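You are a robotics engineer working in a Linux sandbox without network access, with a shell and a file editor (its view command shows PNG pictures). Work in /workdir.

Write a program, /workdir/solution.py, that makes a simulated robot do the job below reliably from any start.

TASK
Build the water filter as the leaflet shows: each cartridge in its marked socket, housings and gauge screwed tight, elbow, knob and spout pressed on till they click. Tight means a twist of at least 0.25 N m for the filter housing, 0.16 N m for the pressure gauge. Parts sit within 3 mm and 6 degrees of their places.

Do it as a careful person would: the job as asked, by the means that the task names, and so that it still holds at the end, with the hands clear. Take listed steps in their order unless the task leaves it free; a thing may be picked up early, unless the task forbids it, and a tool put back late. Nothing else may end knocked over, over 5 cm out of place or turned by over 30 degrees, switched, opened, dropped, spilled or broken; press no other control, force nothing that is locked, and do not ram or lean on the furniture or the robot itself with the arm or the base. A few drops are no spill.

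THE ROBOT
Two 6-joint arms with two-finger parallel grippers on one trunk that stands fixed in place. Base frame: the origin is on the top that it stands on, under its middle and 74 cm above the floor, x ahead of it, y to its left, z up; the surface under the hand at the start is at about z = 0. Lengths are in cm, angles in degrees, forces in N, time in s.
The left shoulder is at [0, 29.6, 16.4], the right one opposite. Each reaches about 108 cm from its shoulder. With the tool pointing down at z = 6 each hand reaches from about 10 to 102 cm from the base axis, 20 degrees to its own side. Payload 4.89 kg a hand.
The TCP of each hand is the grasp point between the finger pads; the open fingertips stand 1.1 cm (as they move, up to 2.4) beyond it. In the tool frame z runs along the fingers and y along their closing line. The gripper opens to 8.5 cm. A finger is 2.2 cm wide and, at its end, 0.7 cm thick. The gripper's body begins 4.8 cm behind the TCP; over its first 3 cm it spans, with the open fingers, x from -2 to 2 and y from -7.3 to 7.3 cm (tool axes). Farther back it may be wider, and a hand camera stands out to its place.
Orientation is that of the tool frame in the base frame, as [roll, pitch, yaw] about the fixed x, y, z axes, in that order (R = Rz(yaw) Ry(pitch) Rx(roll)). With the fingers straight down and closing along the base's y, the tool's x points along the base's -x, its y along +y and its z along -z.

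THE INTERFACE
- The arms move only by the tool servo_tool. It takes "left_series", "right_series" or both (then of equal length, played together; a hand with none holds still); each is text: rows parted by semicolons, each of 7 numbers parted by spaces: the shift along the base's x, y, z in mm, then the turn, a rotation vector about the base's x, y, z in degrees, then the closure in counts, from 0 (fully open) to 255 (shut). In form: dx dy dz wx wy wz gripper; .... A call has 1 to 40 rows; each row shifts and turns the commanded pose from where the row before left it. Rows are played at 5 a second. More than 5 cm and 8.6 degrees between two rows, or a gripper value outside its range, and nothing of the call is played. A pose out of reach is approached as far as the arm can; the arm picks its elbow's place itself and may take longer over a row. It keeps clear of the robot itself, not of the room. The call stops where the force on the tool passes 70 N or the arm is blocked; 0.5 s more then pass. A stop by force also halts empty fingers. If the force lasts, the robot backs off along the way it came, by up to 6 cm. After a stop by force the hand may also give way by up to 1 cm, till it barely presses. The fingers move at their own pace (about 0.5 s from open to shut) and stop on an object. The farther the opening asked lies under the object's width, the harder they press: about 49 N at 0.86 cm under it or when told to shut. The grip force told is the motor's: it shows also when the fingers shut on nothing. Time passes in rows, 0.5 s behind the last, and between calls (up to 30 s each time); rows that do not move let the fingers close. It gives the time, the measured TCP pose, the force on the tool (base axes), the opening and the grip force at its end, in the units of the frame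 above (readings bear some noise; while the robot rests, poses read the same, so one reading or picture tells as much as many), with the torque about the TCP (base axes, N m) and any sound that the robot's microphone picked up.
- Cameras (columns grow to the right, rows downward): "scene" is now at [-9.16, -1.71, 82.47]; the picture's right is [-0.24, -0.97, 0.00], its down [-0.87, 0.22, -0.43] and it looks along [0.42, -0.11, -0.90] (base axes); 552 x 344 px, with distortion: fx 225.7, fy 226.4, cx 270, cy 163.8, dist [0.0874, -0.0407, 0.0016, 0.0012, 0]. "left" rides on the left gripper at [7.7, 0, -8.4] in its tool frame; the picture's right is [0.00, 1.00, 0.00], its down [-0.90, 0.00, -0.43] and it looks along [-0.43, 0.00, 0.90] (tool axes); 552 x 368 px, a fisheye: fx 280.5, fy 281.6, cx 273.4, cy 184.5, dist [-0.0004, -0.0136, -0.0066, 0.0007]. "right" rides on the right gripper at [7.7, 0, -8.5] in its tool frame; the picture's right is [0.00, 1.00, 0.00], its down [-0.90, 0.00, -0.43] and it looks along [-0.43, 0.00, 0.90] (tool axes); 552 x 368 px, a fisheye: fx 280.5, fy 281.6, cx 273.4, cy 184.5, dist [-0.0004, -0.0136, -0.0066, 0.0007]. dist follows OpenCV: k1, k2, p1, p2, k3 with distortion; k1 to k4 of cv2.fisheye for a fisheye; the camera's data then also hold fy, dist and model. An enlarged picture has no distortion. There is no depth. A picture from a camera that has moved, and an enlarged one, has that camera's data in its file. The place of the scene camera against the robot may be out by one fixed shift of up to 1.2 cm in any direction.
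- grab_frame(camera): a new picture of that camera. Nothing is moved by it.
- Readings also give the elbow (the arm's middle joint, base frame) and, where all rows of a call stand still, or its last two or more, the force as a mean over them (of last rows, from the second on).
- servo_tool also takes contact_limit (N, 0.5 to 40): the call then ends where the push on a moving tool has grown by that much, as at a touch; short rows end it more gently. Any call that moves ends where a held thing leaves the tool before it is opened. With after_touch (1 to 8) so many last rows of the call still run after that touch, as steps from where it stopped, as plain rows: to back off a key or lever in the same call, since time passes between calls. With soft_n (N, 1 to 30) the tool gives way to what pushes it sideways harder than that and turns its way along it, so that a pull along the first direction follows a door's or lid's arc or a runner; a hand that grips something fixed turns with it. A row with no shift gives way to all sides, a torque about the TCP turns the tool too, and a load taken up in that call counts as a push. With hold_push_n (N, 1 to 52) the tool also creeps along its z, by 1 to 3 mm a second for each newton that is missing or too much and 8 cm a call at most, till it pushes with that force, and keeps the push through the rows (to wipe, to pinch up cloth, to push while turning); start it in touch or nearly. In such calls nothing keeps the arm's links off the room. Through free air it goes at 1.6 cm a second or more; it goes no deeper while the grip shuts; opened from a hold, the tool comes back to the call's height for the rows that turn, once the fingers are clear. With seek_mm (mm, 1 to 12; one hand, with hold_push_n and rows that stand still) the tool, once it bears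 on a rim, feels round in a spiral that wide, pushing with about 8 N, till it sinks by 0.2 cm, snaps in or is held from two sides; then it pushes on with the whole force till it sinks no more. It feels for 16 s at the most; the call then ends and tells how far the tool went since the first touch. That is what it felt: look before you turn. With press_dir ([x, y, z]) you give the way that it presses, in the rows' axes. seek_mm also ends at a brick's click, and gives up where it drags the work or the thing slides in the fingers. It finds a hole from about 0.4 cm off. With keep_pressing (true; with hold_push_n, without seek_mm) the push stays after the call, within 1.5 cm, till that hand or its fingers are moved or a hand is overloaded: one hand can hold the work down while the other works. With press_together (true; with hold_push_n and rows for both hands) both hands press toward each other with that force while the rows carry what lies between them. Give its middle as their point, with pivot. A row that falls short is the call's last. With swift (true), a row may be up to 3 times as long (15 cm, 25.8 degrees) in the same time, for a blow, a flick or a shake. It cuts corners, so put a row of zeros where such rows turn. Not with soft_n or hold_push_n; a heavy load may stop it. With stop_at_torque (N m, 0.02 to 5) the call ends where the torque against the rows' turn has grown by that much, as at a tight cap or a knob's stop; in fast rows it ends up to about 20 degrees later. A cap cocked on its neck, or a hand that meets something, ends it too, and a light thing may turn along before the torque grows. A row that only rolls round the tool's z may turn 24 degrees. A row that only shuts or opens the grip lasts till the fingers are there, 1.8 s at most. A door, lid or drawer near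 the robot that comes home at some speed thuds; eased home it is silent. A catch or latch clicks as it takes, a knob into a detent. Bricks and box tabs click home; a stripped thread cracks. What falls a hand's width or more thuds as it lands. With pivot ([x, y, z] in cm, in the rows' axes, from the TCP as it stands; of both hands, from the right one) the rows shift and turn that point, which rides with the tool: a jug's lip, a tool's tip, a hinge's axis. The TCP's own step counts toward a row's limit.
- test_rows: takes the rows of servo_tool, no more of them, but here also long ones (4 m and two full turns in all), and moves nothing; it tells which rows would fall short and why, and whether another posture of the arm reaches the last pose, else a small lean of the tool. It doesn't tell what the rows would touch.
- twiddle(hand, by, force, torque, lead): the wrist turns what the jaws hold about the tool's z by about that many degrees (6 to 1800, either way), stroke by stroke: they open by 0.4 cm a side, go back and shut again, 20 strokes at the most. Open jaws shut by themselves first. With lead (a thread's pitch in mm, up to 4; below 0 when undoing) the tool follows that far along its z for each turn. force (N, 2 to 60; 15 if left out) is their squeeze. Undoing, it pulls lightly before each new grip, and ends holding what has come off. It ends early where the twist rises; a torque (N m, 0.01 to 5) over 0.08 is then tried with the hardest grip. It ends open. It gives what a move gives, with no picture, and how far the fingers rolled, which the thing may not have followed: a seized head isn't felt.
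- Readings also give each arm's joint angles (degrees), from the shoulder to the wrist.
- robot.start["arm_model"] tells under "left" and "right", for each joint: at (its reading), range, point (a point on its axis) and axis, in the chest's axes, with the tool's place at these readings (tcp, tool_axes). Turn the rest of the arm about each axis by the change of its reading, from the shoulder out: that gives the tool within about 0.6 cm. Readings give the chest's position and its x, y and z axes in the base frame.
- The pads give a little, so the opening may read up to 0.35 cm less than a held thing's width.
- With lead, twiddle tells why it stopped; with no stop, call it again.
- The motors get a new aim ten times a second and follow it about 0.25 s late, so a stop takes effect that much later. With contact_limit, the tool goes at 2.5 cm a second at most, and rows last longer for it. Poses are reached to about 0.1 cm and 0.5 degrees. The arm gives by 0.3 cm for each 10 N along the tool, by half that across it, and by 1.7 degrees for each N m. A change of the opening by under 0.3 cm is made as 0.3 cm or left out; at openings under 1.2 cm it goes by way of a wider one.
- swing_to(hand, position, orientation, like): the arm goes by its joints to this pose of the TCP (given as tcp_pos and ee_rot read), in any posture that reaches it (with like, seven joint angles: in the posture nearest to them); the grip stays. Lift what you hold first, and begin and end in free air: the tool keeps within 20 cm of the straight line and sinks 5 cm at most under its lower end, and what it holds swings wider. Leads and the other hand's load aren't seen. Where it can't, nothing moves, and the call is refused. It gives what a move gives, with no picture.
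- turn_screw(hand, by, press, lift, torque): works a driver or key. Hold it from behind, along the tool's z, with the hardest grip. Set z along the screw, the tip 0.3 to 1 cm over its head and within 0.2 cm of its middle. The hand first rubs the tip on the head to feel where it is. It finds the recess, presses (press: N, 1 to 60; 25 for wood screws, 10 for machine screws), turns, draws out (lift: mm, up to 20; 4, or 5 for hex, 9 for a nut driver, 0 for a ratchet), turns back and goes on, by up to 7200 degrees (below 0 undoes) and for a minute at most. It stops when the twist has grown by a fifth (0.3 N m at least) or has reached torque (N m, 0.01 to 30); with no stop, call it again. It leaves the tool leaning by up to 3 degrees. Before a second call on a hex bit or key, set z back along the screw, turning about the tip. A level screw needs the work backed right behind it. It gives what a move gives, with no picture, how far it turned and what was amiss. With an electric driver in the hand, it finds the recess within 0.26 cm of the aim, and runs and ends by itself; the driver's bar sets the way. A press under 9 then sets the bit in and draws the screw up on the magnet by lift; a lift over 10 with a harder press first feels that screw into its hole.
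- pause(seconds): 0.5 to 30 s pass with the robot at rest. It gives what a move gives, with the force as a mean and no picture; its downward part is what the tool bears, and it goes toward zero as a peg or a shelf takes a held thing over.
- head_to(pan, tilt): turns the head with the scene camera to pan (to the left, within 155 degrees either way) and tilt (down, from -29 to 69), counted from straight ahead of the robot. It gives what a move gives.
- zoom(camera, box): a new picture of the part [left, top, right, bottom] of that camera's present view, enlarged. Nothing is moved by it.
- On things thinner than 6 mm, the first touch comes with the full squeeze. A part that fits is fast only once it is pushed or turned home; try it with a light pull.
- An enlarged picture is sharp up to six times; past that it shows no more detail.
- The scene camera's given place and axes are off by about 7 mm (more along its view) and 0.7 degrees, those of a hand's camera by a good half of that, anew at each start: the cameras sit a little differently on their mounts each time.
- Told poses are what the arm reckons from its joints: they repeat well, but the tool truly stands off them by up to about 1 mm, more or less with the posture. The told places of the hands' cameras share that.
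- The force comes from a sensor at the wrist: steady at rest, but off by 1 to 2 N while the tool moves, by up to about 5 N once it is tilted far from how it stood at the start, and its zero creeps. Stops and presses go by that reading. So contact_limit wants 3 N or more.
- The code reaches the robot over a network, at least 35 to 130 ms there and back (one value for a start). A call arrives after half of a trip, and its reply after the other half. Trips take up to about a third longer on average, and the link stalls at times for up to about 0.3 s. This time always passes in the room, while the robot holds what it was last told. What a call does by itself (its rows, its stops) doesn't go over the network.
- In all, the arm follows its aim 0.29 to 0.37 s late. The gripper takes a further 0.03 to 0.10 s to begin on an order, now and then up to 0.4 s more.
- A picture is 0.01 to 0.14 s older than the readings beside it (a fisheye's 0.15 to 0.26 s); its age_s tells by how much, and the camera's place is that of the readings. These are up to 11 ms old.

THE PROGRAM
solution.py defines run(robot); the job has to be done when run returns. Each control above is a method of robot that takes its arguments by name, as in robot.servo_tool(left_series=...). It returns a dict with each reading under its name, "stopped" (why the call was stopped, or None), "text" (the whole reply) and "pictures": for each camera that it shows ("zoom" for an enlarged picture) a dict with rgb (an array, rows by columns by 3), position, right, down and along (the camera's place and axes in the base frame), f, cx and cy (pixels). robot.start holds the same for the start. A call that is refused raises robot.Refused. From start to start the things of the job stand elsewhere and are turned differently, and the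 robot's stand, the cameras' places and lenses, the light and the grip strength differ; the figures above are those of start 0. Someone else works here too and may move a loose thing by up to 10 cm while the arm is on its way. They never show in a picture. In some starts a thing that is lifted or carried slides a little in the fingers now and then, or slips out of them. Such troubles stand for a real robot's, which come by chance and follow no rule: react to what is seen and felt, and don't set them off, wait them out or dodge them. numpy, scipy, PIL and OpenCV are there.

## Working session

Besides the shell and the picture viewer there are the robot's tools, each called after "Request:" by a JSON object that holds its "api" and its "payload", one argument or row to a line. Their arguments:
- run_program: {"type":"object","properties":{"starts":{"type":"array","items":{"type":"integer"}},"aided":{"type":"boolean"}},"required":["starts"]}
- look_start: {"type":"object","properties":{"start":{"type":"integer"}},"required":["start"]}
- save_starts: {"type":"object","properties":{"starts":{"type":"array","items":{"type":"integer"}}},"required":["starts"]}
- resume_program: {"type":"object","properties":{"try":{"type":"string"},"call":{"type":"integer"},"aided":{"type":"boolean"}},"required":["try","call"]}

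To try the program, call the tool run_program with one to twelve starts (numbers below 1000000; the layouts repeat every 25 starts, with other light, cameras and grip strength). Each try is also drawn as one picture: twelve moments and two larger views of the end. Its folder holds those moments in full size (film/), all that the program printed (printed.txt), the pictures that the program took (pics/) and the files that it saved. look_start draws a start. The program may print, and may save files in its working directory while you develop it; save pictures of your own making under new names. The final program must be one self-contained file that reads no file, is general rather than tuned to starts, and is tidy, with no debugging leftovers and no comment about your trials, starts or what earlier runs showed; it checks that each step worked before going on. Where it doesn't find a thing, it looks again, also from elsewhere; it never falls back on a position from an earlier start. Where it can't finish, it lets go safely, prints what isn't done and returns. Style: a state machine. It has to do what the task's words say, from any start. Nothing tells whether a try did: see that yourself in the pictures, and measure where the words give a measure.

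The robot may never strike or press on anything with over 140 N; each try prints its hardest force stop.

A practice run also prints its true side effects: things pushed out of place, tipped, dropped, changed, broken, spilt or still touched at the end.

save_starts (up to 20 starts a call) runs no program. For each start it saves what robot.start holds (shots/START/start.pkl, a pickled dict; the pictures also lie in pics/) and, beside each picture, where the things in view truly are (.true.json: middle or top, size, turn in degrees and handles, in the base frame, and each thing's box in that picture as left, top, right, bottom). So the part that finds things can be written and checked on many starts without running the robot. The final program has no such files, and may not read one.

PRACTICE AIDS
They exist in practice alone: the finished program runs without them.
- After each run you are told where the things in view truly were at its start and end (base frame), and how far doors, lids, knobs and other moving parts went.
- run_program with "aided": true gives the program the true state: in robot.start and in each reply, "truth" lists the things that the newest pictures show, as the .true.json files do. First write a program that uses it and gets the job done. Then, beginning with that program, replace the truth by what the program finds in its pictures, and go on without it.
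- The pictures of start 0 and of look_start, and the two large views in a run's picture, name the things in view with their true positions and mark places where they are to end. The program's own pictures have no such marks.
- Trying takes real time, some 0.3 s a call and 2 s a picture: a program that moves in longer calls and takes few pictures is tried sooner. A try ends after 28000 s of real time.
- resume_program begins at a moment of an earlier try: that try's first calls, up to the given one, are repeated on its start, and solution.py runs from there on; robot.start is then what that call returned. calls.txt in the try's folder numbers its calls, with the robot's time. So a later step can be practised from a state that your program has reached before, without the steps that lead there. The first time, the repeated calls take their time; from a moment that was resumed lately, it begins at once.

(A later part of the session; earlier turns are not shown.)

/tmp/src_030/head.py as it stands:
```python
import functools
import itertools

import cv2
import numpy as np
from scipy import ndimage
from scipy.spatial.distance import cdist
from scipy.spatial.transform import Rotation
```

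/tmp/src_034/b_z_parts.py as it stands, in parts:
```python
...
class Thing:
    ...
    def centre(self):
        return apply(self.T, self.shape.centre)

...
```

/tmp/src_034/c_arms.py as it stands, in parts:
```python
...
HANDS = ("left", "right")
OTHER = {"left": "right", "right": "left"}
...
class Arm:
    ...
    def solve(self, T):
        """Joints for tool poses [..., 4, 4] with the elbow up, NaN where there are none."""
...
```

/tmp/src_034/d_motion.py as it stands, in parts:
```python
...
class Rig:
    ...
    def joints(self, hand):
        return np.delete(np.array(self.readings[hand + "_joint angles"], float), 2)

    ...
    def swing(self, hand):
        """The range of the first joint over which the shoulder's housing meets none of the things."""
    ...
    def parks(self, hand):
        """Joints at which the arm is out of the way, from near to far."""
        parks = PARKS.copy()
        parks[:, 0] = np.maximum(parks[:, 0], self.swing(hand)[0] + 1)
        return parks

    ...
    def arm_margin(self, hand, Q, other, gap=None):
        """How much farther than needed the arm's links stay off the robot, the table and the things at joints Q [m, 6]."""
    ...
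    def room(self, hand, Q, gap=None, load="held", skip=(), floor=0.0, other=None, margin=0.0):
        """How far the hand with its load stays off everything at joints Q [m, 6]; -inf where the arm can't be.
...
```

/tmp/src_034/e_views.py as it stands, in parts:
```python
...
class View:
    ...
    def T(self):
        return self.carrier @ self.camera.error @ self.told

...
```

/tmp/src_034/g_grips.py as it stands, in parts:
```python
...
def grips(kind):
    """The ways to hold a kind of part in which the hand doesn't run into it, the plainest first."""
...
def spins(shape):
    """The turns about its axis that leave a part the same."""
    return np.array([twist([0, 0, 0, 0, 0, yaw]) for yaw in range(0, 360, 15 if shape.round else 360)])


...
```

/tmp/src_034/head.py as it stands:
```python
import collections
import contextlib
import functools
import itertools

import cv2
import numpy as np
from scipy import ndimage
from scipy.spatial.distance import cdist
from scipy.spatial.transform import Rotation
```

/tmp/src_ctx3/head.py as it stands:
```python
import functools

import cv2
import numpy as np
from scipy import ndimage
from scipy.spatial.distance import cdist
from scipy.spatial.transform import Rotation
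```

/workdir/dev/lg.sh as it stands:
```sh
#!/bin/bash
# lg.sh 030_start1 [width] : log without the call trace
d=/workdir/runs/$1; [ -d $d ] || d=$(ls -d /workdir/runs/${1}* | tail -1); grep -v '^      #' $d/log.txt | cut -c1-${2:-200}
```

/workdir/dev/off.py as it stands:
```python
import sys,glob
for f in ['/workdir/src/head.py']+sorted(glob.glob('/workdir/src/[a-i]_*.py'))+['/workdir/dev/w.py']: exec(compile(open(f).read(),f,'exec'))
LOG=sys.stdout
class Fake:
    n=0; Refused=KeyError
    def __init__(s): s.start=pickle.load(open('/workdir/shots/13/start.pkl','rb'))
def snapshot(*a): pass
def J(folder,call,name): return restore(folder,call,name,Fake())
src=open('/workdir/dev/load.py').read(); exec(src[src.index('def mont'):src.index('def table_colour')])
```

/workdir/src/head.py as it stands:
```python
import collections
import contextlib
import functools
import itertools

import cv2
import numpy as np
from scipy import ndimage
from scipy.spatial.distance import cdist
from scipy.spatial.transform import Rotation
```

```bash
cd /workdir; awk '/^STRIP_DOWN/{n++} n==1' runs/034_start1/log.txt | grep -E "contac=12|^[A-Z]|lift_off" | head -8 | cut -c1-170; grep -E "^STRIP_DOWN" runs/034_start{1,2}/log.txt; dev/lg.sh 034_start1 170 | sed -n '/^NEXT_STEP/,/sediment$/p' | grep -vE "anchor|weigh_up|lift_off" | head -70
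```

```text
STRIP_DOWN #155 t427 cpu128 gasket
      #161 r n13 contac=12 [27.82, 20.3, 6.62] [-179.9, 0.3, -150.0] F [0.5, -1.1, 8.4] T [-0.06, 0.05, 0.0] g 5.15 35.8 ['stopped in row 11 (right hand): touch the tool 
    lift_off #163 high 1.06
      #166 r n13 contac=12 [27.77, 20.35, 5.18] [180.0, -0.2, -150.1] F [0.5, -0.3, 0.6] T [0.06, 0.09, 0.01] g 5.73 0.0 
    lift_off #167 high -0.38
      #171 r n14 contac=12 [27.87, 20.52, 5.73] [179.9, 0.0, -59.8] F [2.8, 4.1, -0.2] T [0.15, 0.07, 0.06] g 5.26 3.3 ['stopped in row 14 (right hand): touch the tool go
    lift_off #173 high 0.17
INSPECT #173 t458 cpu129 gasket
runs/034_start1/log.txt:STRIP_DOWN #155 t427 cpu128 gasket
runs/034_start1/log.txt:STRIP_DOWN #185 t490 cpu131 gasket
runs/034_start1/log.txt:STRIP_DOWN #247 t613 cpu143 gasket
runs/034_start1/log.txt:STRIP_DOWN #293 t705 cpu151 gasket
runs/034_start2/log.txt:STRIP_DOWN #442 t1016 cpu272 gasket
runs/034_start2/log.txt:STRIP_DOWN #495 t1107 cpu279 gasket
runs/034_start2/log.txt:STRIP_DOWN #556 t1219 cpu287 gasket
runs/034_start2/log.txt:STRIP_DOWN #584 t1272 cpu290 gasket
NEXT_STEP #90 t228 cpu106 gasket
    pick #90 left top lean 0 on False
LOCATE #90 t228 cpu109 gasket
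    follow #92 mineral 0.76 views 1 at [15.02 24.45  5.  ] moved [ 0.01  0.07 -0.03] [ 0.   0.4 -0. ] err [-0.08  0.15 -0.  ]
PICK #92 t261 cpu109 gasket
    pick #92 left top lean 0 on False
    follow #96 mineral 0.78 views 1 at [15.03 24.29  5.  ] moved [ 0.03 -0.1   0.  ] [ 0.7 -0.3 -0. ] err [-0.07 -0.01  0.  ]
    follow #96 mineral 0.79 views 2 at [15.01 24.41  4.96] moved [-0.03  0.06 -0.04] [-0.6  0.1 -0. ] err [-0.09  0.11 -0.04]
SET_ASIDE #102 t284 cpu111 gasket
NEXT_STEP #107 t297 cpu112 gasket
LOCATE #107 t297 cpu112 gasket
    follow #109 gasket 0.57 views 1 at [20.64 47.15  1.76] moved [-0.06  0.07  0.21] [-1.3 -3.  -0. ] err [-0.16  0.25 -0.04]
PICK #109 t301 cpu112 gasket
    pick #109 right top lean 51 on True
    follow #115 gasket 0.66 views 1 at [20.76 47.06  1.76] moved [ 0.12 -0.09 -0.  ] [-0.  -0.5 -0. ] err [-0.04  0.16 -0.04]
    follow #115 gasket 0.65 views 2 at [20.76 47.08  1.75] moved [ 0.01  0.02 -0.01] [ 0.2 -0.  -0. ] err [-0.04  0.18 -0.05]
  !! Setback('the right hand has no proper hold on the gasket') [('pick', 1957), ('grasp', 1992)]
RECOVER #119 t337 cpu115 gasket
    forget #122 gasket [20.76 47.08  1.75] err [ 0.06  0.28 -0.05]
NEXT_STEP #122 t341 cpu115 gasket
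SEARCH #122 t341 cpu115 gasket
    find gasket ['0.55 [20.6 46.9  1.8]', '0.55 [20.6 46.9  1.7]', '0.52 [20.6 46.9  1.7]', '0.45 [21.3 55.6  1.5]'] 0s
    follow #128 gasket 0.67 views 1 at [20.6  47.13  1.74] moved [-0.05  0.22 -0.05] [-3.7  1.1 -0. ] err [-0.1   0.33 -0.06]
NEXT_STEP #128 t362 cpu117 gasket
LOCATE #128 t362 cpu117 gasket
    follow #130 gasket 0.66 views 1 at [20.59 47.07  1.75] moved [-0.01 -0.06  0.  ] [ 0.1  0.1 -0. ] err [-0.11  0.27 -0.05]
PICK #130 t364 cpu117 gasket
    pick #130 right top lean 51 on True
    follow #136 gasket 0.61 views 1 at [20.55 46.87  1.76] moved [-0.04 -0.19  0.01] [ 0.1  0.3 -0. ] err [-0.15  0.07 -0.04]
    follow #136 gasket 0.67 views 2 at [20.54 46.91  1.73] moved [-0.01  0.04 -0.03] [0. 0. 0.] err [-0.16  0.11 -0.07]
CARRY #142 t400 cpu120 gasket
AIM #143 t405 cpu127 gasket
INSERT #152 t420 cpu128 gasket
STRIP_DOWN #155 t427 cpu128 gasket
INSPECT #173 t458 cpu129 gasket
    seating #177 gasket 0.56 views 1 off [-0.07  0.01  0.43] err [ 0.04  0.02 -0.46]
  !! Setback("the gasket isn't all the way down") [('inspect', 2262)]
RECOVER #177 t462 cpu130 gasket
INSPECT #180 t477 cpu130 gasket
    seating #185 gasket 0.57 views 1 off [-0.    0.02  0.38] err [-0.03  0.07 -0.46]
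STRIP_DOWN #185 t490 cpu131 gasket
INSPECT #199 t514 cpu132 gasket
    seating #203 gasket 0.60 views 1 off [-0.03  0.04  0.09] err [ 0.05  0.03 -0.06]
TICK_OFF #203 t518 cpu133 gasket
NEXT_STEP #204 t519 cpu133 gasket
LOCATE #204 t519 cpu133 gasket
    follow #206 gasket 0.61 views 1 at [21.48 55.97  1.75] moved [ 0.25  0.44 -0.04] [ 1.  -2.4 -0. ] err [-0.12  0.07 -0.05]
PICK #206 t523 cpu133 gasket
    pick #206 None
MAKE_ROOM #206 t523 cpu134 gasket
    pick #206 None
  !! Setback('neither hand can take the gasket') [('make_room', 1974)]
RECOVER #206 t523 cpu134 gasket
    forget #206 gasket [21.48 55.97  1.75] err [-0.12  0.07 -0.05]
NEXT_STEP #206 t523 cpu134 gasket
SEARCH #206 t523 cpu134 gasket
    find gasket ['0.52 [21.5 56.   1.9]', '0.35 [22.2 55.6  1.5]', '0.15 [20.1 51.2  0.8]', '0.15 [21.6 44.5  2.6]'] 0s
    follow #210 gasket 0.67 views 1 at [21.5  56.15  1.75] moved [-0.    0.16 -0.13] [ 1.6  8.4 -0.1] err [-0.1   0.25 -0.05]
NEXT_STEP #210 t534 cpu136 gasket
LOCATE #210 t534 cpu136 gasket
    follow #212 gasket 0.64 views 1 at [21.45 56.    1.75] moved [0.28 0.31 0.32] [-0.1  0.2 -0. ] err [-0.15  0.1  -0.05]
PICK #212 t536 cpu136 gasket
    pick #212 None
MAKE_ROOM #212 t536 cpu137 gasket
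    pick #212 None
  !! Setback('neither hand can take the gasket') [('make_room', 1974)]
RECOVER #212 t536 cpu137 gasket
    forget #212 gasket [21.45 56.    1.75] err [-0.15  0.1  -0.05]
NEXT_STEP #212 t536 cpu137 gasket
SEARCH #212 t536 cpu137 gasket
```

```bash
cd /workdir; cat > /tmp/t.py <<'EOF'
exec(open('dev/off.py').read())
job=J('034_start24',253,'pick'); rig=job.rig; th=job.part
print([(t.kind,t.centre.round(1)) for t in rig.things if t.kind in('gasket','rest','carbon','mineral')])
print(rig.swing('left'),rig.swing('right'),rig.joints('left'),rig.joints('right'))
for g in grips('gasket')[:6:2]+grips('gasket')[-4::2]:
  for hand in HANDS:
    poses=th.T@spins(th.shape)@g.T; Q=rig.arms[hand].solve(poses); ok=np.isfinite(Q).all(1)
    if ok.any():
        o=np.broadcast_to(rig.parks(OTHER[hand])[-1],Q[ok].shape)
        print(round(g.cost),hand,ok.sum(),rig.arm_margin(hand,Q[ok],o,1.6).round(1)[:12],rig.room(hand,Q[ok],1.6,None,[th],other=o).round(1)[:12])
    else: print(round(g.cost),hand,'no ik')
EOF
export OMP_NUM_THREADS=1; python3 /tmp/t.py
```

```text
[('rest', array([24.8, 39.3,  0.8])), ('gasket', array([31.3, 17.2,  3.2])), ('gasket', array([26.4, 47.8,  1.7])), ('mineral', array([40.4, 41.2,  5. ])), ('carbon', array([44. , -3.9,  5. ])), ('gasket', array([26.3, 47.6,  1.8]))]
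(-180, 180) (-180, 180) [-10.5 -47.  151.3 114.2 113.5  14.5] [-70.   -5.   89.9  84.9  90.1   0. ]
0 left 11 [-1.7 -1.8 -1.4 -0.5 -0.3 -0.1 -0.1 -0.2 -0.5 -0.8 -1.2] [-inf -inf -inf -inf -inf -inf -inf -inf -inf -inf -inf]
0 right 10 [-0.5 -0.2  0.1  0.4  0.7  1.   1.3  1.6  1.7  1.6] [-inf -inf -0.1 -0.1 -0.1 -0.1 -0.1 -0.1 -0.1 -0.1]
106 left 14 [ 3.6  1.8 -0.1 -1.9 -3.6 -5.2 -6.2 -5.9 -1.2  0.3  1.5  2.5] [-0.2 -0.2 -inf -inf -inf -inf -inf -inf -inf -0.2 -0.2 -0.2]
106 right 10 [-2.  -1.5 -0.8 -0.1  0.7  1.4  2.7  3.1  3.4  3. ] [-inf -inf -inf -inf -0.2 -0.2 -0.2 -0.2 -0.2 -0.2]
106 left 13 [ 3.7  3.4  2.9  2.1 -0.8 -2.4 -3.8 -1.2  0.3  1.5  2.5  3.2] [-0.2 -0.2 -0.2 -0.2 -inf -inf -inf -inf -0.2 -0.2 -0.2 -0.2]
106 right 11 [-3.3 -2.6 -1.2 -0.1  0.7  1.4  2.1  2.7  3.1  3.4  3. ] [-inf -inf -inf -inf -0.2 -0.2 -0.2 -0.2 -0.2 -0.2 -0.2]
141 left 15 [ 2.6  3.2  3.7  3.   0.7 -1.9 -4.7 -7.3 -8.4 -1.   1.8  0.9] [-0.1 -0.1 -0.1 -0.1 -0.1 -inf -inf -inf -inf -inf -0.1 -0.1]
141 right 10 [-5.3 -4.5 -2.6 -0.9  0.7  4.   5.3  5.9  6.5  6. ] [-inf -inf -inf -inf -0.1 -0.1 -0.1 -0.1 -0.1 -0.1]
141 left 12 [ 3.3  4.6  4.8 -1.  -4.4 -8.1 -1.   2.3  3.2  3.2  3.5  3.8] [-0.1 -0.1 -0.1 -inf -inf -inf -inf -0.1 -0.1 -2.1 -0.6 -0.1]
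141 right 11 [-5.3 -4.7 -3.3 -0.9  0.7  2.4  4.   4.8  5.6  6.5  6. ] [-inf -inf -inf -inf -0.1 -0.1 -0.1 -0.1 -0.1 -0.1 -2.1]
```

```bash
cd /workdir; dev/lg.sh 034_start1 150 | sed -n '/^SEARCH #212/,/^CARRY/p' | grep -vE "anchor|weigh_up|lift_off" | head -14;  grep -E '^ +#(11[6-9]|13[7-9]|14[01]) ' runs/034_start1/log.txt | cut -c7-160; dev/lg.sh 034_start1 170 | grep -B6 -A16 "gauge isn't where" | grep -vE "anchor|weigh_up|lift_off" | head -40
```

```text
SEARCH #212 t536 cpu137 gasket
    find gasket ['0.54 [20.5 38.8  1.3]', '0.52 [20.5 39.   1.8]', '0.51 [20.5 38.8  1.5]', '0.31 [22.2 56.3  2.7]'] 0s
    follow #217 gasket 0.63 views 1 at [20.56 39.01  1.75] moved [0.08 0.26 0.46] [ 3.8 -1.  -0. ] err [-0.04  0.11 -0.05]
NEXT_STEP #217 t554 cpu138 gasket
LOCATE #217 t554 cpu138 gasket
    follow #219 gasket 0.65 views 1 at [20.6  38.97  1.75] moved [ 0.04 -0.03  0.  ] [ 0.  -0.1 -0. ] err [-0.    0.07 -0.05]
PICK #219 t556 cpu139 gasket
    pick #219 right top lean 0 on True
    follow #224 gasket 0.65 views 1 at [20.61 38.89  1.75] moved [ 0.01 -0.08  0.01] [-0.   0.1  0. ] err [ 0.01 -0.01 -0.05]
    follow #224 gasket 0.66 views 2 at [20.61 38.91  1.78] moved [0.   0.02 0.03] [ 0.1 -0.   0. ] err [ 0.01  0.01 -0.02]
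CARRY #230 t588 cpu140 gasket
#116 r n3 [22.97, 45.28, 7.6] [179.7, 12.3, -104.1] F [0.8, -0.4, 0.7] T [0.05, 0.12, 0.05] g 1.6 0.1 
#117 r n7 contac=4 [23.07, 45.74, 5.04] [179.7, 12.3, -104.1] F [0.6, -0.5, 0.7] T [0.06, 0.09, 0.04] g 1.6 0.1 
#118 r n13 contac=3.5 [23.2, 45.99, 4.07] [179.7, 12.3, -104.1] F [1.3, 0.0, 1.5] T [0.03, 0.19, 0.04] g 1.6 0.1 ['stopped in row 13 (right hand): touch t
#119 r n1 [23.2, 45.99, 4.08] [179.6, 12.3, -104.1] F [1.5, -0.4, 1.1] T [0.07, 0.21, 0.04] g 0.47 6.8 
#137 r n4 [20.2, 44.02, 7.5] [-180.0, 12.6, -32.0] F [0.9, 0.2, 0.2] T [-0.01, 0.12, 0.03] g 1.48 0.0 
#138 r n7 contac=4 [19.77, 44.32, 5.12] [-179.9, 12.6, -32.0] F [0.6, -0.1, 1.0] T [0.02, 0.07, 0.02] g 1.48 0.1 
#139 r n14 contac=3.5 [19.59, 44.48, 4.08] [-180.0, 12.6, -32.0] F [0.1, -0.3, 3.7] T [-0.07, 0.05, 0.04] g 1.48 0.6 
#140 r n1 [19.57, 44.47, 4.09] [-179.9, 12.6, -32.0] F [0.1, -0.9, 5.0] T [0.0, 0.06, 0.02] g 0.55 8.1 
#141 r n6 contac=7 [19.56, 44.47, 5.91] [-180.0, 12.5, -32.0] F [0.5, -0.6, 0.0] T [0.08, 0.09, 0.0] g 0.39 5.7 
NEXT_STEP #836 t1744 cpu220 gauge
LOCATE #836 t1744 cpu220 gauge
    follow #839 gauge 0.78 views 1 at [11.67  8.53  1.5 ] moved [ 0.63  0.07 -0.  ] [ 0.9 -5.9  0.1] err [ 0.07  0.13 -0.  ]
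PICK #839 t1755 cpu221 gauge
    pick #839 left top lean 12 on True
    follow #843 gauge 0.05 views 1 at [11.71  8.55  1.5 ] moved [0. 0. 0.] [0. 0. 0.] err [-5.59 -5.95 -0.1 ]
  !! Setback("the gauge isn't where it was") [('pick', 1956)]
RECOVER #843 t1764 cpu222 gauge
    forget #846 gauge [11.71  8.55  1.5 ] err [-5.59 -6.05 -0.1 ]
NEXT_STEP #846 t1768 cpu222 gauge
SEARCH #846 t1768 cpu222 gauge
    find gauge ['0.57 [17.2 14.9  1.7]', '0.56 [17.2 15.   2.1]', '0.47 [17.6 16.   1.3]'] 1s
    follow #850 gauge 0.47 views 1 at [17.24 14.91  1.65] moved [0. 0. 0.] [ 0. -0.  0.] err [-0.06  0.31  0.05]
    follow #852 gauge 0.33 views 1 at [17.19 14.96  2.09] moved [0. 0. 0.] [0. 0. 0.] err [-0.11  0.36  0.49]
    follow #854 gauge 0.39 views 1 at [17.64 15.97  1.29] moved [0. 0. 0.] [-0.  0.  0.] err [ 0.34  1.37 -0.31]
    follow #856 gauge 0.34 views 1 at [17.36 15.15  0.8 ] moved [0. 0. 0.] [ 0. -0. -0.] err [ 0.06  0.55 -0.8 ]
    find gauge ['0.43 [17.3 14.9  0.9]', '0.43 [17.3 15.1  0.6]', '0.38 [17.5 15.6  1.1]'] 2s
    follow #864 gauge 0.65 views 1 at [17.28 14.77  1.5 ] moved [0.09 0.04 0.16] [16.6 -6.5  0.4] err [-0.02  0.17 -0.1 ]
NEXT_STEP #864 t1798 cpu228 gauge
LOCATE #864 t1798 cpu228 gauge
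    follow #866 gauge 0.66 views 1 at [17.31 14.86  1.68] moved [-0.    0.11  0.16] [ 1.   0.6 -1.1] err [0.01 0.26 0.08]
PICK #866 t1800 cpu228 gauge
    pick #866 right top lean 32 on True
```

```bash
cd /workdir; dev/lg.sh 034_start2 165 | sed -n '1,/^INSERT/p' | grep -vE "anchor|weigh_up|lift_off" | awk '/^SURVEY/{s=1} s||/follow|CHECK/' | cut -c1-150 | head -125
```

```text
CHECK_SHOULDERS #0 t0 cpu1 gasket
    follow #7 mineral 0.40 views 1 at [17.91 46.54  5.29] moved [0. 0. 0.] [0. 0. 0.] err [-28.49  13.94   0.29]
    follow #8 sediment 0.26 views 1 at [17.01 63.43  5.78] moved [0. 0. 0.] [0. 0. 0.] err [-0.59 16.43  0.78]
    follow #9 mineral 0.32 views 1 at [-2.05 33.72  4.68] moved [0. 0. 0.] [0. 0. 0.] err [-48.45   1.12  -0.32]
    follow #10 carbon 0.66 views 1 at [-2.04 33.6   5.  ] moved [ 0.02 -0.12  0.53] [ 0.7 -0.4 -0. ] err [-1.54  1.7   0.  ]
    follow #17 carbon 0.24 views 1 at [  2.78 -29.66   4.56] moved [0. 0. 0.] [0. 0. 0.] 
    follow #18 carbon 0.30 views 1 at [  2.71 -29.37   5.66] moved [0. 0. 0.] [0. 0. 0.] 
    follow #19 carbon 0.26 views 1 at [  3.49 -28.73   5.49] moved [0. 0. 0.] [0. 0. 0.] 
    follow #20 carbon 0.23 views 1 at [  0.8  -24.95   4.17] moved [0. 0. 0.] [0. 0. 0.] 
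    follow #21 sediment 0.29 views 1 at [  0.58 -25.05   4.13] moved [0. 0. 0.] [0. 0. 0.] 
    follow #22 sediment 0.31 views 1 at [  3.96 -28.28   4.88] moved [0. 0. 0.] [0. 0. 0.] 
    follow #23 sediment 0.25 views 1 at [ -9.67 -58.61   6.  ] moved [0. 0. 0.] [0. 0. 0.] 
SURVEY #23 t16 cpu10 gasket
    find base ['0.71 [26.1  1.3  2.7]', '0.42 [17.8  0.7  2.7]', '0.40 [26.1  1.3  2.7]'] 9s
    find leaflet ['0.36 [62.7 -1.  13.2]', '0.27 [ 66.9 -15.9  13.2]', '0.26 [ 69.8 -22.9  13.2]'] 1s
    calibrate #78 left 0.71 error [ 0.01  0.03 -0.45] [-0.2  0.6  0.4] base [25.98  1.14  2.65]
    calibrate #89 right 0.79 error [ 0.08 -0.35  0.18] [-0.4 -0.2  0.1] base [26.08  1.3   2.62]
    find leaflet ['0.42 [63.3 -0.9 13.2]', '0.26 [ 67.3 -16.2  13.2]', '0.24 [65.5 -1.6 13.2]'] 1s
    find board ['0.68 [ 20.  -31.9   1.1]', '0.67 [ 20.  -32.    1.1]', '0.46 [ 20.  -36.    1.1]'] 7s
    find rest ['0.56 [ 20.  -29.6   1.7]', '0.55 [ 20.  -29.6   1.7]', '0.52 [27.3 23.6  0.8]'] 7s
    find gasket ['0.50 [23.6 31.2  2.1]', '0.48 [30.9 15.8  1.6]', '0.46 [27.4 23.5  1.9]', '0.44 [27.3 23.6  1.3]', '0.36 [23.7 31.6  1.4]'] 2s
    find housing ['0.76 [ 32.3 -23.1   3. ]', '0.63 [ 47.  -31.    3.2]', '0.62 [ 38.5 -49.7   3.2]', '0.61 [ 37.6 -49.9   3.2]', '0.56 [ 33.3 -23.4  
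    find mineral ['0.54 [46.5 32.4  5.2]', '0.48 [17.3 46.8  4.9]', '0.36 [-0.7 31.9  5.4]'] 2s
    find carbon ['0.77 [-0.7 31.9  5. ]', '0.33 [17.3 46.8  4.9]', '0.26 [26.6  1.6  7.7]'] 2s
    find sediment ['0.68 [17.3 46.8  4.9]', '0.28 [27.1  1.5  7.4]', '0.28 [20.1  6.2  9.2]'] 2s
    find gauge ['0.59 [ 14.  -27.9   1.8]', '0.42 [45.  -1.9  0.2]', '0.37 [25.5  3.4  4.1]'] 2s
    find knob ['0.64 [  9.5 -11.8   1.3]', '0.19 [ 37.3 -22.7   2.3]', '0.14 [ 28.9 -20.5   2.2]'] 2s
    find elbow ['0.53 [45.2 -1.8  1. ]', '0.37 [18.9  0.9  2.8]', '0.35 [38.  -2.8  4.1]'] 14s
    find spout ['0.42 [34.6  2.6  4. ]', '0.41 [16.1  1.8  4.4]', '0.41 [35.1 -3.1  3.2]'] 11s
    find strainer ['0.61 [ 27.  -44.    0.8]', '0.46 [37.4 -1.7  4. ]', '0.39 [28.6  0.7  2.4]'] 3s
    follow #96 gasket 0.65 views 1 at [30.92 15.55  1.75] moved [-0.01 -0.3   0.14] [-1.4  0.7 -0. ] err [-0.08 -0.25 -0.05]
    follow #98 gasket 0.50 views 1 at [27.38 23.52  1.91] moved [0. 0. 0.] [0. 0. 0.] err [-0.02 -0.08  0.11]
    forget #98 gasket [27.38 23.52  1.91] err [-0.02 -0.08  0.11]
    follow #100 spout 0.43 views 1 at [16.12  1.85  4.43] moved [0. 0. 0.] [-0.  0. -0.] err [14.02 29.75  3.73]
    forget #100 spout [16.12  1.85  4.43] err [14.02 29.75  3.73]
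NEXT_STEP #100 t257 cpu113 gasket
SEARCH #100 t257 cpu113 gasket
    find gasket ['0.55 [27.3 23.5  1.7]', '0.54 [27.3 23.5  1.6]', '0.45 [23.8 31.1  2.4]', '0.30 [23.7 31.2  1.6]'] 0s
    follow #104 gasket 0.64 views 1 at [27.26 23.51  1.73] moved [-0.04  0.03  0.06] [-1.6 -0.3 -0. ] err [-0.14 -0.09 -0.07]
    find spout ['0.42 [27.8  3.8  5. ]', '0.39 [31.8  3.4  4.5]', '0.38 [36.1  5.7  3.7]'] 1s
    follow #106 spout 0.44 views 1 at [27.8   3.84  4.96] moved [0. 0. 0.] [-0. -0. -0.] err [25.7  31.74  4.26]
    follow #108 spout 0.35 views 1 at [36.11  5.69  3.7 ] moved [0. 0. 0.] [-0. -0. -0.] err [34.01 33.59  3.  ]
    find spout ['0.42 [19.1 -4.1  6. ]', '0.39 [20.5  2.7  5.3]', '0.37 [34.9  2.9  5.2]'] 1s
    follow #113 spout 0.35 views 1 at [19.12 -4.12  5.95] moved [0. 0. 0.] [0. 0. 0.] err [17.02 23.78  5.25]
    follow #115 spout 0.37 views 1 at [20.52  2.74  5.29] moved [0. 0. 0.] [0. 0. 0.] err [18.42 30.64  4.59]
    follow #117 spout 0.33 views 1 at [34.94  2.9   5.18] moved [0. 0. 0.] [ 0. -0. -0.] err [32.84 30.8   4.48]
    follow #119 spout 0.32 views 1 at [32.5  -2.19  5.95] moved [0. 0. 0.] [-0.  0. -0.] err [30.4  25.71  5.25]
    find spout ['0.53 [34.2  2.6  3.7]', '0.45 [34.2  2.4  4.1]', '0.40 [32.7  2.7  3.6]'] 3s
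    follow #127 spout 0.34 views 1 at [27.76  3.36  4.54] moved [0. 0. 0.] [0. 0. 0.] err [25.66 31.26  3.84]
    find spout ['0.46 [33.9  2.5  4.7]', '0.42 [18.   1.1  3.9]', '0.41 [27.7  2.7  3.8]'] 3s
    follow #136 spout 0.43 views 1 at [27.72  2.7   3.83] moved [0. 0. 0.] [-0.  0. -0.] err [25.62 30.6   3.13]
    find spout ['0.44 [17.6  1.1  3.7]', '0.44 [36.   3.2  4.1]', '0.43 [ 43.3 -47.9   0.8]'] 19s
    follow #182 spout 0.34 views 1 at [17.6   1.09  3.7 ] moved [0. 0. 0.] [ 0. -0. -0.] err [15.5  28.99  3.  ]
    follow #184 spout 0.37 views 1 at [36.    3.22  4.09] moved [0. 0. 0.] [ 0. -0.  0.] err [33.9  31.12  3.39]
    follow #187 spout 0.33 views 1 at [ 43.31 -47.95   0.84] moved [0. 0. 0.] [0. 0. 0.] err [ 41.21 -20.05   0.14]
    follow #189 spout 0.66 views 1 at [  1.97 -27.75   0.79] moved [-0.4  -0.05  0.94] [0.9 3.1 2.6] err [-0.13  0.15  0.09]
NEXT_STEP #189 t479 cpu164 gasket
    pick #189 right top lean 12 on False
LOCATE #189 t479 cpu165 gasket
    follow #191 carbon 0.68 views 1 at [-0.76 31.86  5.  ] moved [-0.1   0.03 -0.04] [0.8 0.1 0. ] err [-0.26 -0.04  0.  ]
PICK #191 t487 cpu167 gasket
    pick #191 right top lean 12 on False
    follow #195 carbon 0.75 views 1 at [-0.43 31.78  5.  ] moved [ 0.28 -0.08 -0.  ] [-0.1  0.5  0. ] err [ 0.07 -0.12 -0.  ]
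    follow #195 carbon 0.66 views 2 at [-0.5  31.86  4.96] moved [-0.07  0.08 -0.04] [ 0. -0.  0.] err [-0.   -0.04 -0.04]
SET_ASIDE #201 t506 cpu169 gasket
NEXT_STEP #206 t523 cpu169 gasket
    pick #206 left top lean 45 on False
LOCATE #206 t523 cpu170 gasket
    follow #208 sediment 0.43 views 1 at [17.33 46.82  4.86] moved [0. 0. 0.] [0. 0. 0.] err [-0.17 -0.48 -0.14]
  !! Setback("the sediment isn't where it was") [('locate', 1940)]
RECOVER #208 t527 cpu171 gasket
    forget #208 sediment [17.33 46.82  4.86] err [-0.17 -0.48 -0.14]
    find housing ['0.12 [20.  42.2  2.9]', '0.12 [22.7 33.3  3.4]', '0.10 [22.9 38.   3.3]', '0.08 [24.  44.   2.2]'] 1s
    find mineral ['0.40 [17.7 47.6  5.8]', '0.37 [17.1 46.7  4.7]', '0.14 [18.5 48.8  4.9]'] 0s
    follow #215 mineral 0.37 views 1 at [17.75 47.65  5.81] moved [0. 0. 0.] [0. 0. 0.] err [-28.65  15.05   0.81]
    follow #216 mineral 0.40 views 1 at [17.08 46.66  4.72] moved [0. 0. 0.] [0. 0. 0.] err [-29.32  14.06  -0.28]
    find carbon ['0.31 [17.8 47.7  5.9]', '0.19 [ 7.8 51.6  4.7]', '0.15 [12.2 48.7  5.8]'] 0s
    find sediment ['0.69 [17.7 47.6  5.7]', '0.25 [ 3.4 66.6  5.1]', '0.19 [20.8 45.9  5.1]'] 0s
    find housing ['0.11 [-12.3  60.    2.8]', '0.09 [-11.2  60.    2.8]', '0.09 [-12.3  56.4   2.4]', '0.06 [16.6 30.1  3.8]'] 1s
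    find mineral ['0.13 [-13.3  29.    5.1]', '0.12 [-13.3  49.1   4.8]', '0.12 [-13.1  23.9   5.2]'] 0s
    find carbon ['0.17 [15.7 30.6  5.1]', '0.16 [13.  32.4  4.7]', '0.13 [-4.9 45.4  4.1]'] 0s
    find sediment ['0.25 [-13.3  56.6   5.1]', '0.21 [-8.4 64.8  5.1]', '0.19 [-13.2  54.5   4.8]'] 0s
    follow #217 sediment 0.29 views 1 at [-13.3   56.63   5.09] moved [0. 0. 0.] [0. 0. 0.] 
    find housing ['0.12 [ -3.2 -27.7   2.9]', '0.12 [  1.8 -31.7   2.7]', '0.12 [ -5.1 -25.6   2.4]', '0.11 [ 18.1 -24.1   4.5]'] 1s
    find mineral ['0.30 [ 15.2 -23.4   5.1]', '0.27 [ 14.7 -25.1   4.2]', '0.16 [ 24.8 -27.4   5. ]'] 0s
    follow #224 mineral 0.31 views 1 at [ 15.19 -23.42   5.13] moved [0. 0. 0.] [0. 0. 0.] err [-31.21 -56.02   0.13]
    follow #225 mineral 0.37 views 1 at [ 14.71 -25.06   4.2 ] moved [0. 0. 0.] [0. 0. 0.] err [-31.69 -57.66  -0.8 ]
    find carbon ['0.24 [ 14.7 -26.    3.9]', '0.24 [ 24.8 -27.5   4.9]', '0.21 [ 15.3 -23.4   5.2]'] 0s
    find sediment ['0.37 [ 15.1 -24.    4.5]', '0.27 [ 10.6 -68.    5.3]', '0.24 [ 24.8 -27.1   4.7]'] 0s
    follow #226 sediment 0.35 views 1 at [ 15.13 -24.03   4.45] moved [0. 0. 0.] [0. 0. 0.] 
    follow #227 sediment 0.34 views 1 at [ 10.63 -68.04   5.27] moved [0. 0. 0.] [0. 0. 0.] 
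    find housing ['0.12 [ -0.3 -26.2   5.6]', '0.12 [ -3.1 -27.3   2.6]', '0.11 [ -7.5 -62.6   3.3]', '0.11 [ -6.  -63.    2.8]'] 0s
    find mineral ['0.21 [ 13.7 -27.2   5. ]', '0.19 [  0.2 -24.8   4. ]', '0.15 [ -0.4 -24.1   5.4]'] 0s
    find carbon ['0.21 [ -0.  -24.5   5.8]', '0.20 [  0.3 -24.9   4.5]', '0.19 [  3.3 -28.1   6. ]'] 0s
    find sediment ['0.28 [-13.2 -59.5   4.8]', '0.26 [  0.1 -24.6   4.6]', '0.26 [ 13.6 -27.6   5. ]'] 0s
    follow #228 sediment 0.29 views 1 at [-13.15 -59.47   4.78] moved [0. 0. 0.] [0. 0. 0.] 
    follow #229 sediment 0.24 views 1 at [  0.05 -24.63   4.6 ] moved [0. 0. 0.] [0. 0. 0.] 
    follow #230 sediment 0.37 views 1 at [ 13.57 -27.59   5.05] moved [0. 0. 0.] [0. 0. 0.] 
    follow #231 sediment 0.27 views 1 at [ -9.67 -58.93   5.83] moved [0. 0. 0.] [0. 0. 0.] 
NEXT_STEP #231 t543 cpu180 gasket
SEARCH #231 t543 cpu180 gasket
    find sediment ['0.58 [17.7 47.7  5.2]', '0.55 [17.7 47.8  5.3]', '0.43 [24.8 47.   3.8]'] 1s
    follow #235 sediment 0.17 views 1 at [24.81 46.98  3.81] moved [0. 0. 0.] [ 0. -0.  0.] err [ 7.31 -0.32 -1.19]
    follow #237 sediment 0.24 views 1 at [21.09 46.68  6.23] moved [0. 0. 0.] [0. 0. 0.] err [ 3.59 -0.62  1.23]
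    find sediment ['0.65 [17.5 47.5  5.3]', '0.59 [18.  48.4  6. ]', '0.58 [17.5 47.5  5.4]'] 2s
    find sediment ['0.57 [51.6 37.6 -0.2]', '0.56 [51.4 37.4 -0.3]', '0.54 [52.8 38.8 -0.3]'] 11s
    follow #295 sediment 0.23 views 1 at [51.6  37.6  -0.24] moved [0. 0. 0.] [ 0. -0. -0.] 
    follow #297 sediment 0.28 views 1 at [51.45 37.45 -0.26] moved [0. 0. 0.] [-0.  0.  0.] 
    follow #299 sediment 0.24 views 1 at [52.82 38.81 -0.31] moved [0. 0. 0.] [ 0. -0.  0.] 
    follow #301 sediment 0.25 views 1 at [52.51 38.49 -0.32] moved [0. 0. 0.] [-0. -0.  0.] 
    find sediment ['0.35 [37.7  0.8  3.4]', '0.35 [37.7  1.5  3.2]', '0.31 [16.9 -2.5  3.5]'] 13s
    follow #349 sediment 0.29 views 1 at [34.69 -5.07  5.  ] moved [0. 0. 0.] [ 0. -0. -0.] 
NEXT_STEP #349 t859 cpu241 gasket
    pick #349 left top lean 45 on False
LOCATE #349 t859 cpu242 gasket
    follow #351 mineral 0.35 views 1 at [17.08 46.66  4.72] moved [0. 0. 0.] [0. 0. 0.] err [-29.32  14.06  -0.28]
  !! Setback("the mineral isn't where it was") [('locate', 1940)]
RECOVER #351 t865 cpu242 gasket
    forget #351 mineral [17.08 46.66  4.72] err [-29.32  14.06  -0.28]
    find housing ['0.12 [13.6 49.7  5.3]', '0.11 [22.6 32.7  2.5]', '0.11 [13.7 52.9  4.2]', '0.09 [23.4 41.3  2.1]'] 1s
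    find mineral ['0.32 [17.5 47.5  5.8]', '0.13 [18.4 49.1  5. ]', '0.13 [21.1 46.8  6.1]'] 0s
    follow #358 mineral 0.38 views 1 at [17.54 47.47  5.79] moved [0. 0. 0.] [0. 0. 0.] err [-28.86  14.87   0.79]
    find carbon ['0.28 [17.4 47.2  4.9]', '0.23 [14.  48.4  4.9]', '0.20 [14.7 49.5  5.6]'] 0s
    follow #359 carbon 0.27 views 1 at [17.44 47.23  4.9 ] moved [0. 0. 0.] [0. 0. 0.] err [-22.46  23.13  -0.1 ]
    find sediment ['0.65 [17.6 47.5  5.6]', '0.22 [ 2.2 66.9  4.7]', '0.18 [20.9 46.3  6.5]'] 0s
```

```bash
cd /workdir; dev/lg.sh 034_start2 175 | sed -n '/^CARRY #132[0-9]/,$p' | grep -vE "find (housing|mineral|carbon|sediment)" | head -60; grep -E '^ +#(138[3-9]|139[0-5]) ' runs/034_start2/log.txt | cut -c7-230
```

```text
CARRY #1323 t2644 cpu362 spout
  !! Setback('the spout slipped out of the right hand') [('carry', 2047), ('approach', 952), ('travel', 930), ('play', 687)]
RECOVER #1325 t2654 cpu363 spout
    forget #1328 spout [38.54 -7.52 17.46] err [-12.76   8.78  16.76]
NEXT_STEP #1328 t2659 cpu363 spout
SEARCH #1328 t2659 cpu363 spout
    find spout ['0.56 [ 51.5 -16.9   0.5]', '0.40 [33.8 -2.9  3.8]', '0.39 [ 51.7 -15.9   2.6]'] 1s
    follow #1332 spout 0.65 views 1 at [ 51.31 -16.57   0.79] moved [-0.29  0.2   0.47] [ 4.4 -8.1 -1.2] err [ 0.01 -0.27  0.09]
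NEXT_STEP #1332 t2664 cpu364 spout
LOCATE #1332 t2664 cpu364 spout
    follow #1334 spout 0.67 views 1 at [ 51.38 -16.54   0.79] moved [ 0.05  0.01 -0.01] [ 0.1  0.  -0.2] err [ 0.08 -0.24  0.09]
PICK #1334 t2665 cpu364 spout
    pick #1334 right neck lean 41 on False
    follow #1338 spout 0.68 views 1 at [ 51.33 -16.48   0.79] moved [-0.3  -0.14 -0.01] [ 0.1  0.1 -3.4] err [ 0.03 -0.18  0.09]
    follow #1338 spout 0.73 views 2 at [ 51.44 -16.57   0.77] moved [0.32 0.09 0.02] [-0.3 -0.2  3. ] err [ 0.14 -0.27  0.07]
SET_ASIDE #1344 t2688 cpu366 spout
NEXT_STEP #1349 t2706 cpu366 spout
LOCATE #1349 t2706 cpu366 spout
    follow #1352 spout 0.68 views 1 at [35.95 19.32  0.52] moved [-0.09 -0.68 -0.  ] [2.7 1.3 0.7] err [ 0.05 -0.48 -0.18]
PICK #1352 t2717 cpu367 spout
    pick #1352 left side lean 0 on True
    follow #1356 spout 0.59 views 1 at [35.79 20.04  0.79] moved [-0.07  0.83 -0.  ] [-2.7 -1.2 -1.4] err [-0.11  0.24  0.09]
    follow #1356 spout 0.63 views 2 at [35.79 19.98  0.75] moved [-0.01 -0.05 -0.07] [-0.2 -0.3 -0. ] err [-0.11  0.18  0.05]
PASS_OVER #1362 t2741 cpu369 spout
    meeting #1362 lean 22 at [ 35.93 -16.22  14.22]
    weigh_up #1367 0.81 views 2 in-hand change [0.08 0.18 0.14] [ 0.9  0.4 -2.1] foot [ 35.7  -16.33  14.19] err [ 0.1   0.06 -0.38]
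    weigh_up #1370 0.82 views 2 in-hand change [-0.   -0.03  0.  ] [ 2.3 -0.7  0.4] foot [ 35.74 -16.35  14.2 ] err [-0.01  0.06 -0.35]
CARRY #1377 t2764 cpu370 spout
AIM #1382 t2785 cpu371 spout
    anchor #1383 0.55 moved [0.04 0.12 0.  ] [ 0.   0.  -1.2] nudges ['[ 0.   -0.   -0.01]'] err [-0.07 -0.02 -0.1 ]
    weigh_up #1384 0.60 views 1 in-hand change [-0.15 -0.03  0.06] [ 0.1 -0.3  0.5] foot [37.1  -2.4  12.02] err [ 0.13 -0.08 -0.24]
  !! Setback("the right hand can't get to where it is to be") [('aim', 2085), ('settle', 715)]
RECOVER #1389 t2790 cpu372 spout
    anchor #1391 0.45 moved [1.11 0.03 0.  ] [ 0.  -0.   1.3] nudges ['[-0.01  0.   -0.02]'] err [ 1.04  0.   -0.1 ]
    find base ['0.28 [33.2  1.8  2.7]', '0.22 [23.7  0.3  2.7]', '0.20 [ 19.4 -10.    2.6]'] 0s
    anchor #1391 0.32 moved [0.01 0.   0.  ] [-0.   0.   0.2] nudges ['[-0.05 -0.   -0.04]'] err [ 7.19  0.5  -0.05]
    anchor #1391 0.26 moved [0. 0. 0.] [0. 0. 0.] nudges ['[-0.05 -0.   -0.04]'] err [-2.25 -1.04 -0.05]
    anchor #1393 0.52 moved [-1.13 -0.04 -0.  ] [ 0.   0.  -0.1] nudges ['[0. 0. 0.]'] err [-0.09 -0.04 -0.1 ]
SET_ASIDE #1393 t2797 cpu374 spout
  !! Setback('there is no place to put down the spout') [('set_aside', 2021), ('resting_place', 1578)]
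RECOVER #1393 t2797 cpu374 spout
    anchor #1395 0.43 moved [0.01 0.04 0.  ] [-0.  -0.   0.3] nudges ['[ 0.    0.   -0.01]'] err [-0.08  0.01 -0.1 ]
    find base ['0.29 [20.7  0.9  2.7]', '0.26 [33.1  2.2  2.7]', '0.24 [24.9 -7.3  2.6]'] 0s
    anchor #1395 0.34 moved [0.21 0.02 0.  ] [ 0.  -0.  -0.1] nudges ['[ 0.01  0.   -0.01]'] err [-5.11 -0.39 -0.05]
    anchor #1395 0.30 moved [0.02 0.01 0.  ] [-0.   0.   0.2] nudges ['[ 0.01  0.   -0.03]'] err [ 7.07  0.93 -0.05]
    anchor #1395 0.20 moved [0. 0. 0.] [-0.  0.  0.] nudges ['[ 0.01  0.   -0.03]'] err [-1.09 -8.65 -0.05]
    anchor #1397 0.56 moved [ 0.01 -0.1  -0.  ] [ 0.   0.  -0.3] nudges ['[-0. -0. -0.]'] err [-0.07 -0.09 -0.1 ]
CARRY #1397 t2803 cpu376 spout
AIM #1399 t2807 cpu376 spout
    anchor #1401 0.55 moved [0.18 0.07 0.  ] [ 0.   0.  -0.4] nudges ['[ 0.08  0.01 -0.04]', '[ 0.11 -0.01  0.04]'] err [ 0.11 -0.02 -0.1 ]
    weigh_up #1403 0.70 views 2 in-hand change [ 0.01  0.12 -0.16] [-0.9 -0.  -0.2] foot [37.04 -2.27 12.44] err [ 0.22 -0.07 -0.14]
    anchor #1407 0.55 moved [-0.2  -0.06  0.  ] [-0.  -0.   0.8] nudges ['[-0.05  0.03 -0.05]', '[ 0.04 -0.11 -0.  ]'] err [-0.09 -0.08 -0.1 ]
    weigh_up #1409 0.73 views 2 in-hand change [ 0.12 -0.14  0.08] [0.6 1.  1.2] foot [37.06 -2.49  6.3 ] err [ 0.1  -0.12 -0.21]
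    anchor #1412 0.53 moved [-0.01  0.    0.  ] [ 0.  -0.   0.1] nudges ['[-0.05  0.03 -0.05]', '[ 0.02 -0.1  -0.  ]'] err [-0.1  -0.08 -0.1 ]
    weigh_up #1414 0.71 views 2 in-hand change [ 0.05 -0.01 -0.06] [ 0.3 -0.  -1.6] foot [37.03 -2.26  6.32] err [ 0.09 -0.17 -0.16]
INSERT #1415 t2818 cpu379 spout
    push #1417 9 N foot 3.94 (entered 5.20 home 3.90) click False
    push #1418 22 N foot 3.79 (entered 5.20 home 3.90) click True
INSPECT #1422 t2831 cpu379 spout
    lift_off #1430 high -0.26
#1385 r n1 [37.66, -2.48, 18.18] [179.9, -22.5, -176.5] F [-1.5, -0.2, -0.5] T [0.08, -0.18, 0.01] g 0.88 56.4 
#1386 r n12 contac=5.0 [37.64, -2.5, 18.07] [179.9, -22.5, -176.5] F [-1.4, -0.7, 0.0] T [0.13, -0.22, -0.04] g 0.88 56.5 ['right hand out of reach, approached as far as the arm can: row 1 (row 1: the arm would meet the othe
#1387 r n7 [37.64, -2.5, 18.07] [179.9, -22.5, -176.5] F [-1.1, -0.4, 0.0] T [0.1, -0.19, -0.02] g 0.88 56.8 ['right hand out of reach, approached as far as the arm can: row 1 (row 1: the arm would meet the other arm; short 
#1388 r n7 [37.64, -2.5, 18.07] [179.9, -22.5, -176.5] F [-1.3, -0.5, 0.1] T [0.1, -0.21, -0.03] g 0.88 57.5 ['right hand out of reach, approached as far as the arm can: row 1 (row 1: the arm would meet the other arm; short 
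#1389 r n7 [37.64, -2.5, 18.07] [179.9, -22.5, -176.5] F [-1.4, -0.6, -0.1] T [0.11, -0.21, -0.02] g 0.88 56.6 ['right hand out of reach, approached as far as the arm can: row 1 (row 1: the arm would meet the other arm; shor
#1390 l n7 [20.51, 1.2, 36.52] [180.0, -14.5, 0.2] F [1.0, -1.0, -0.9] T [0.12, 0.12, 0.01] g 3.35 0.1 
#1392 l n10 [10.96, 6.04, 32.52] [-156.7, -24.4, -69.9] F [1.3, -1.3, -0.6] T [0.1, 0.12, 0.07] g 3.35 0.0 
#1394 l n7 [21.23, 3.93, 36.46] [179.9, -14.5, -29.9] F [0.5, -1.0, -0.3] T [0.09, 0.05, 0.0] g 3.35 0.1 
```

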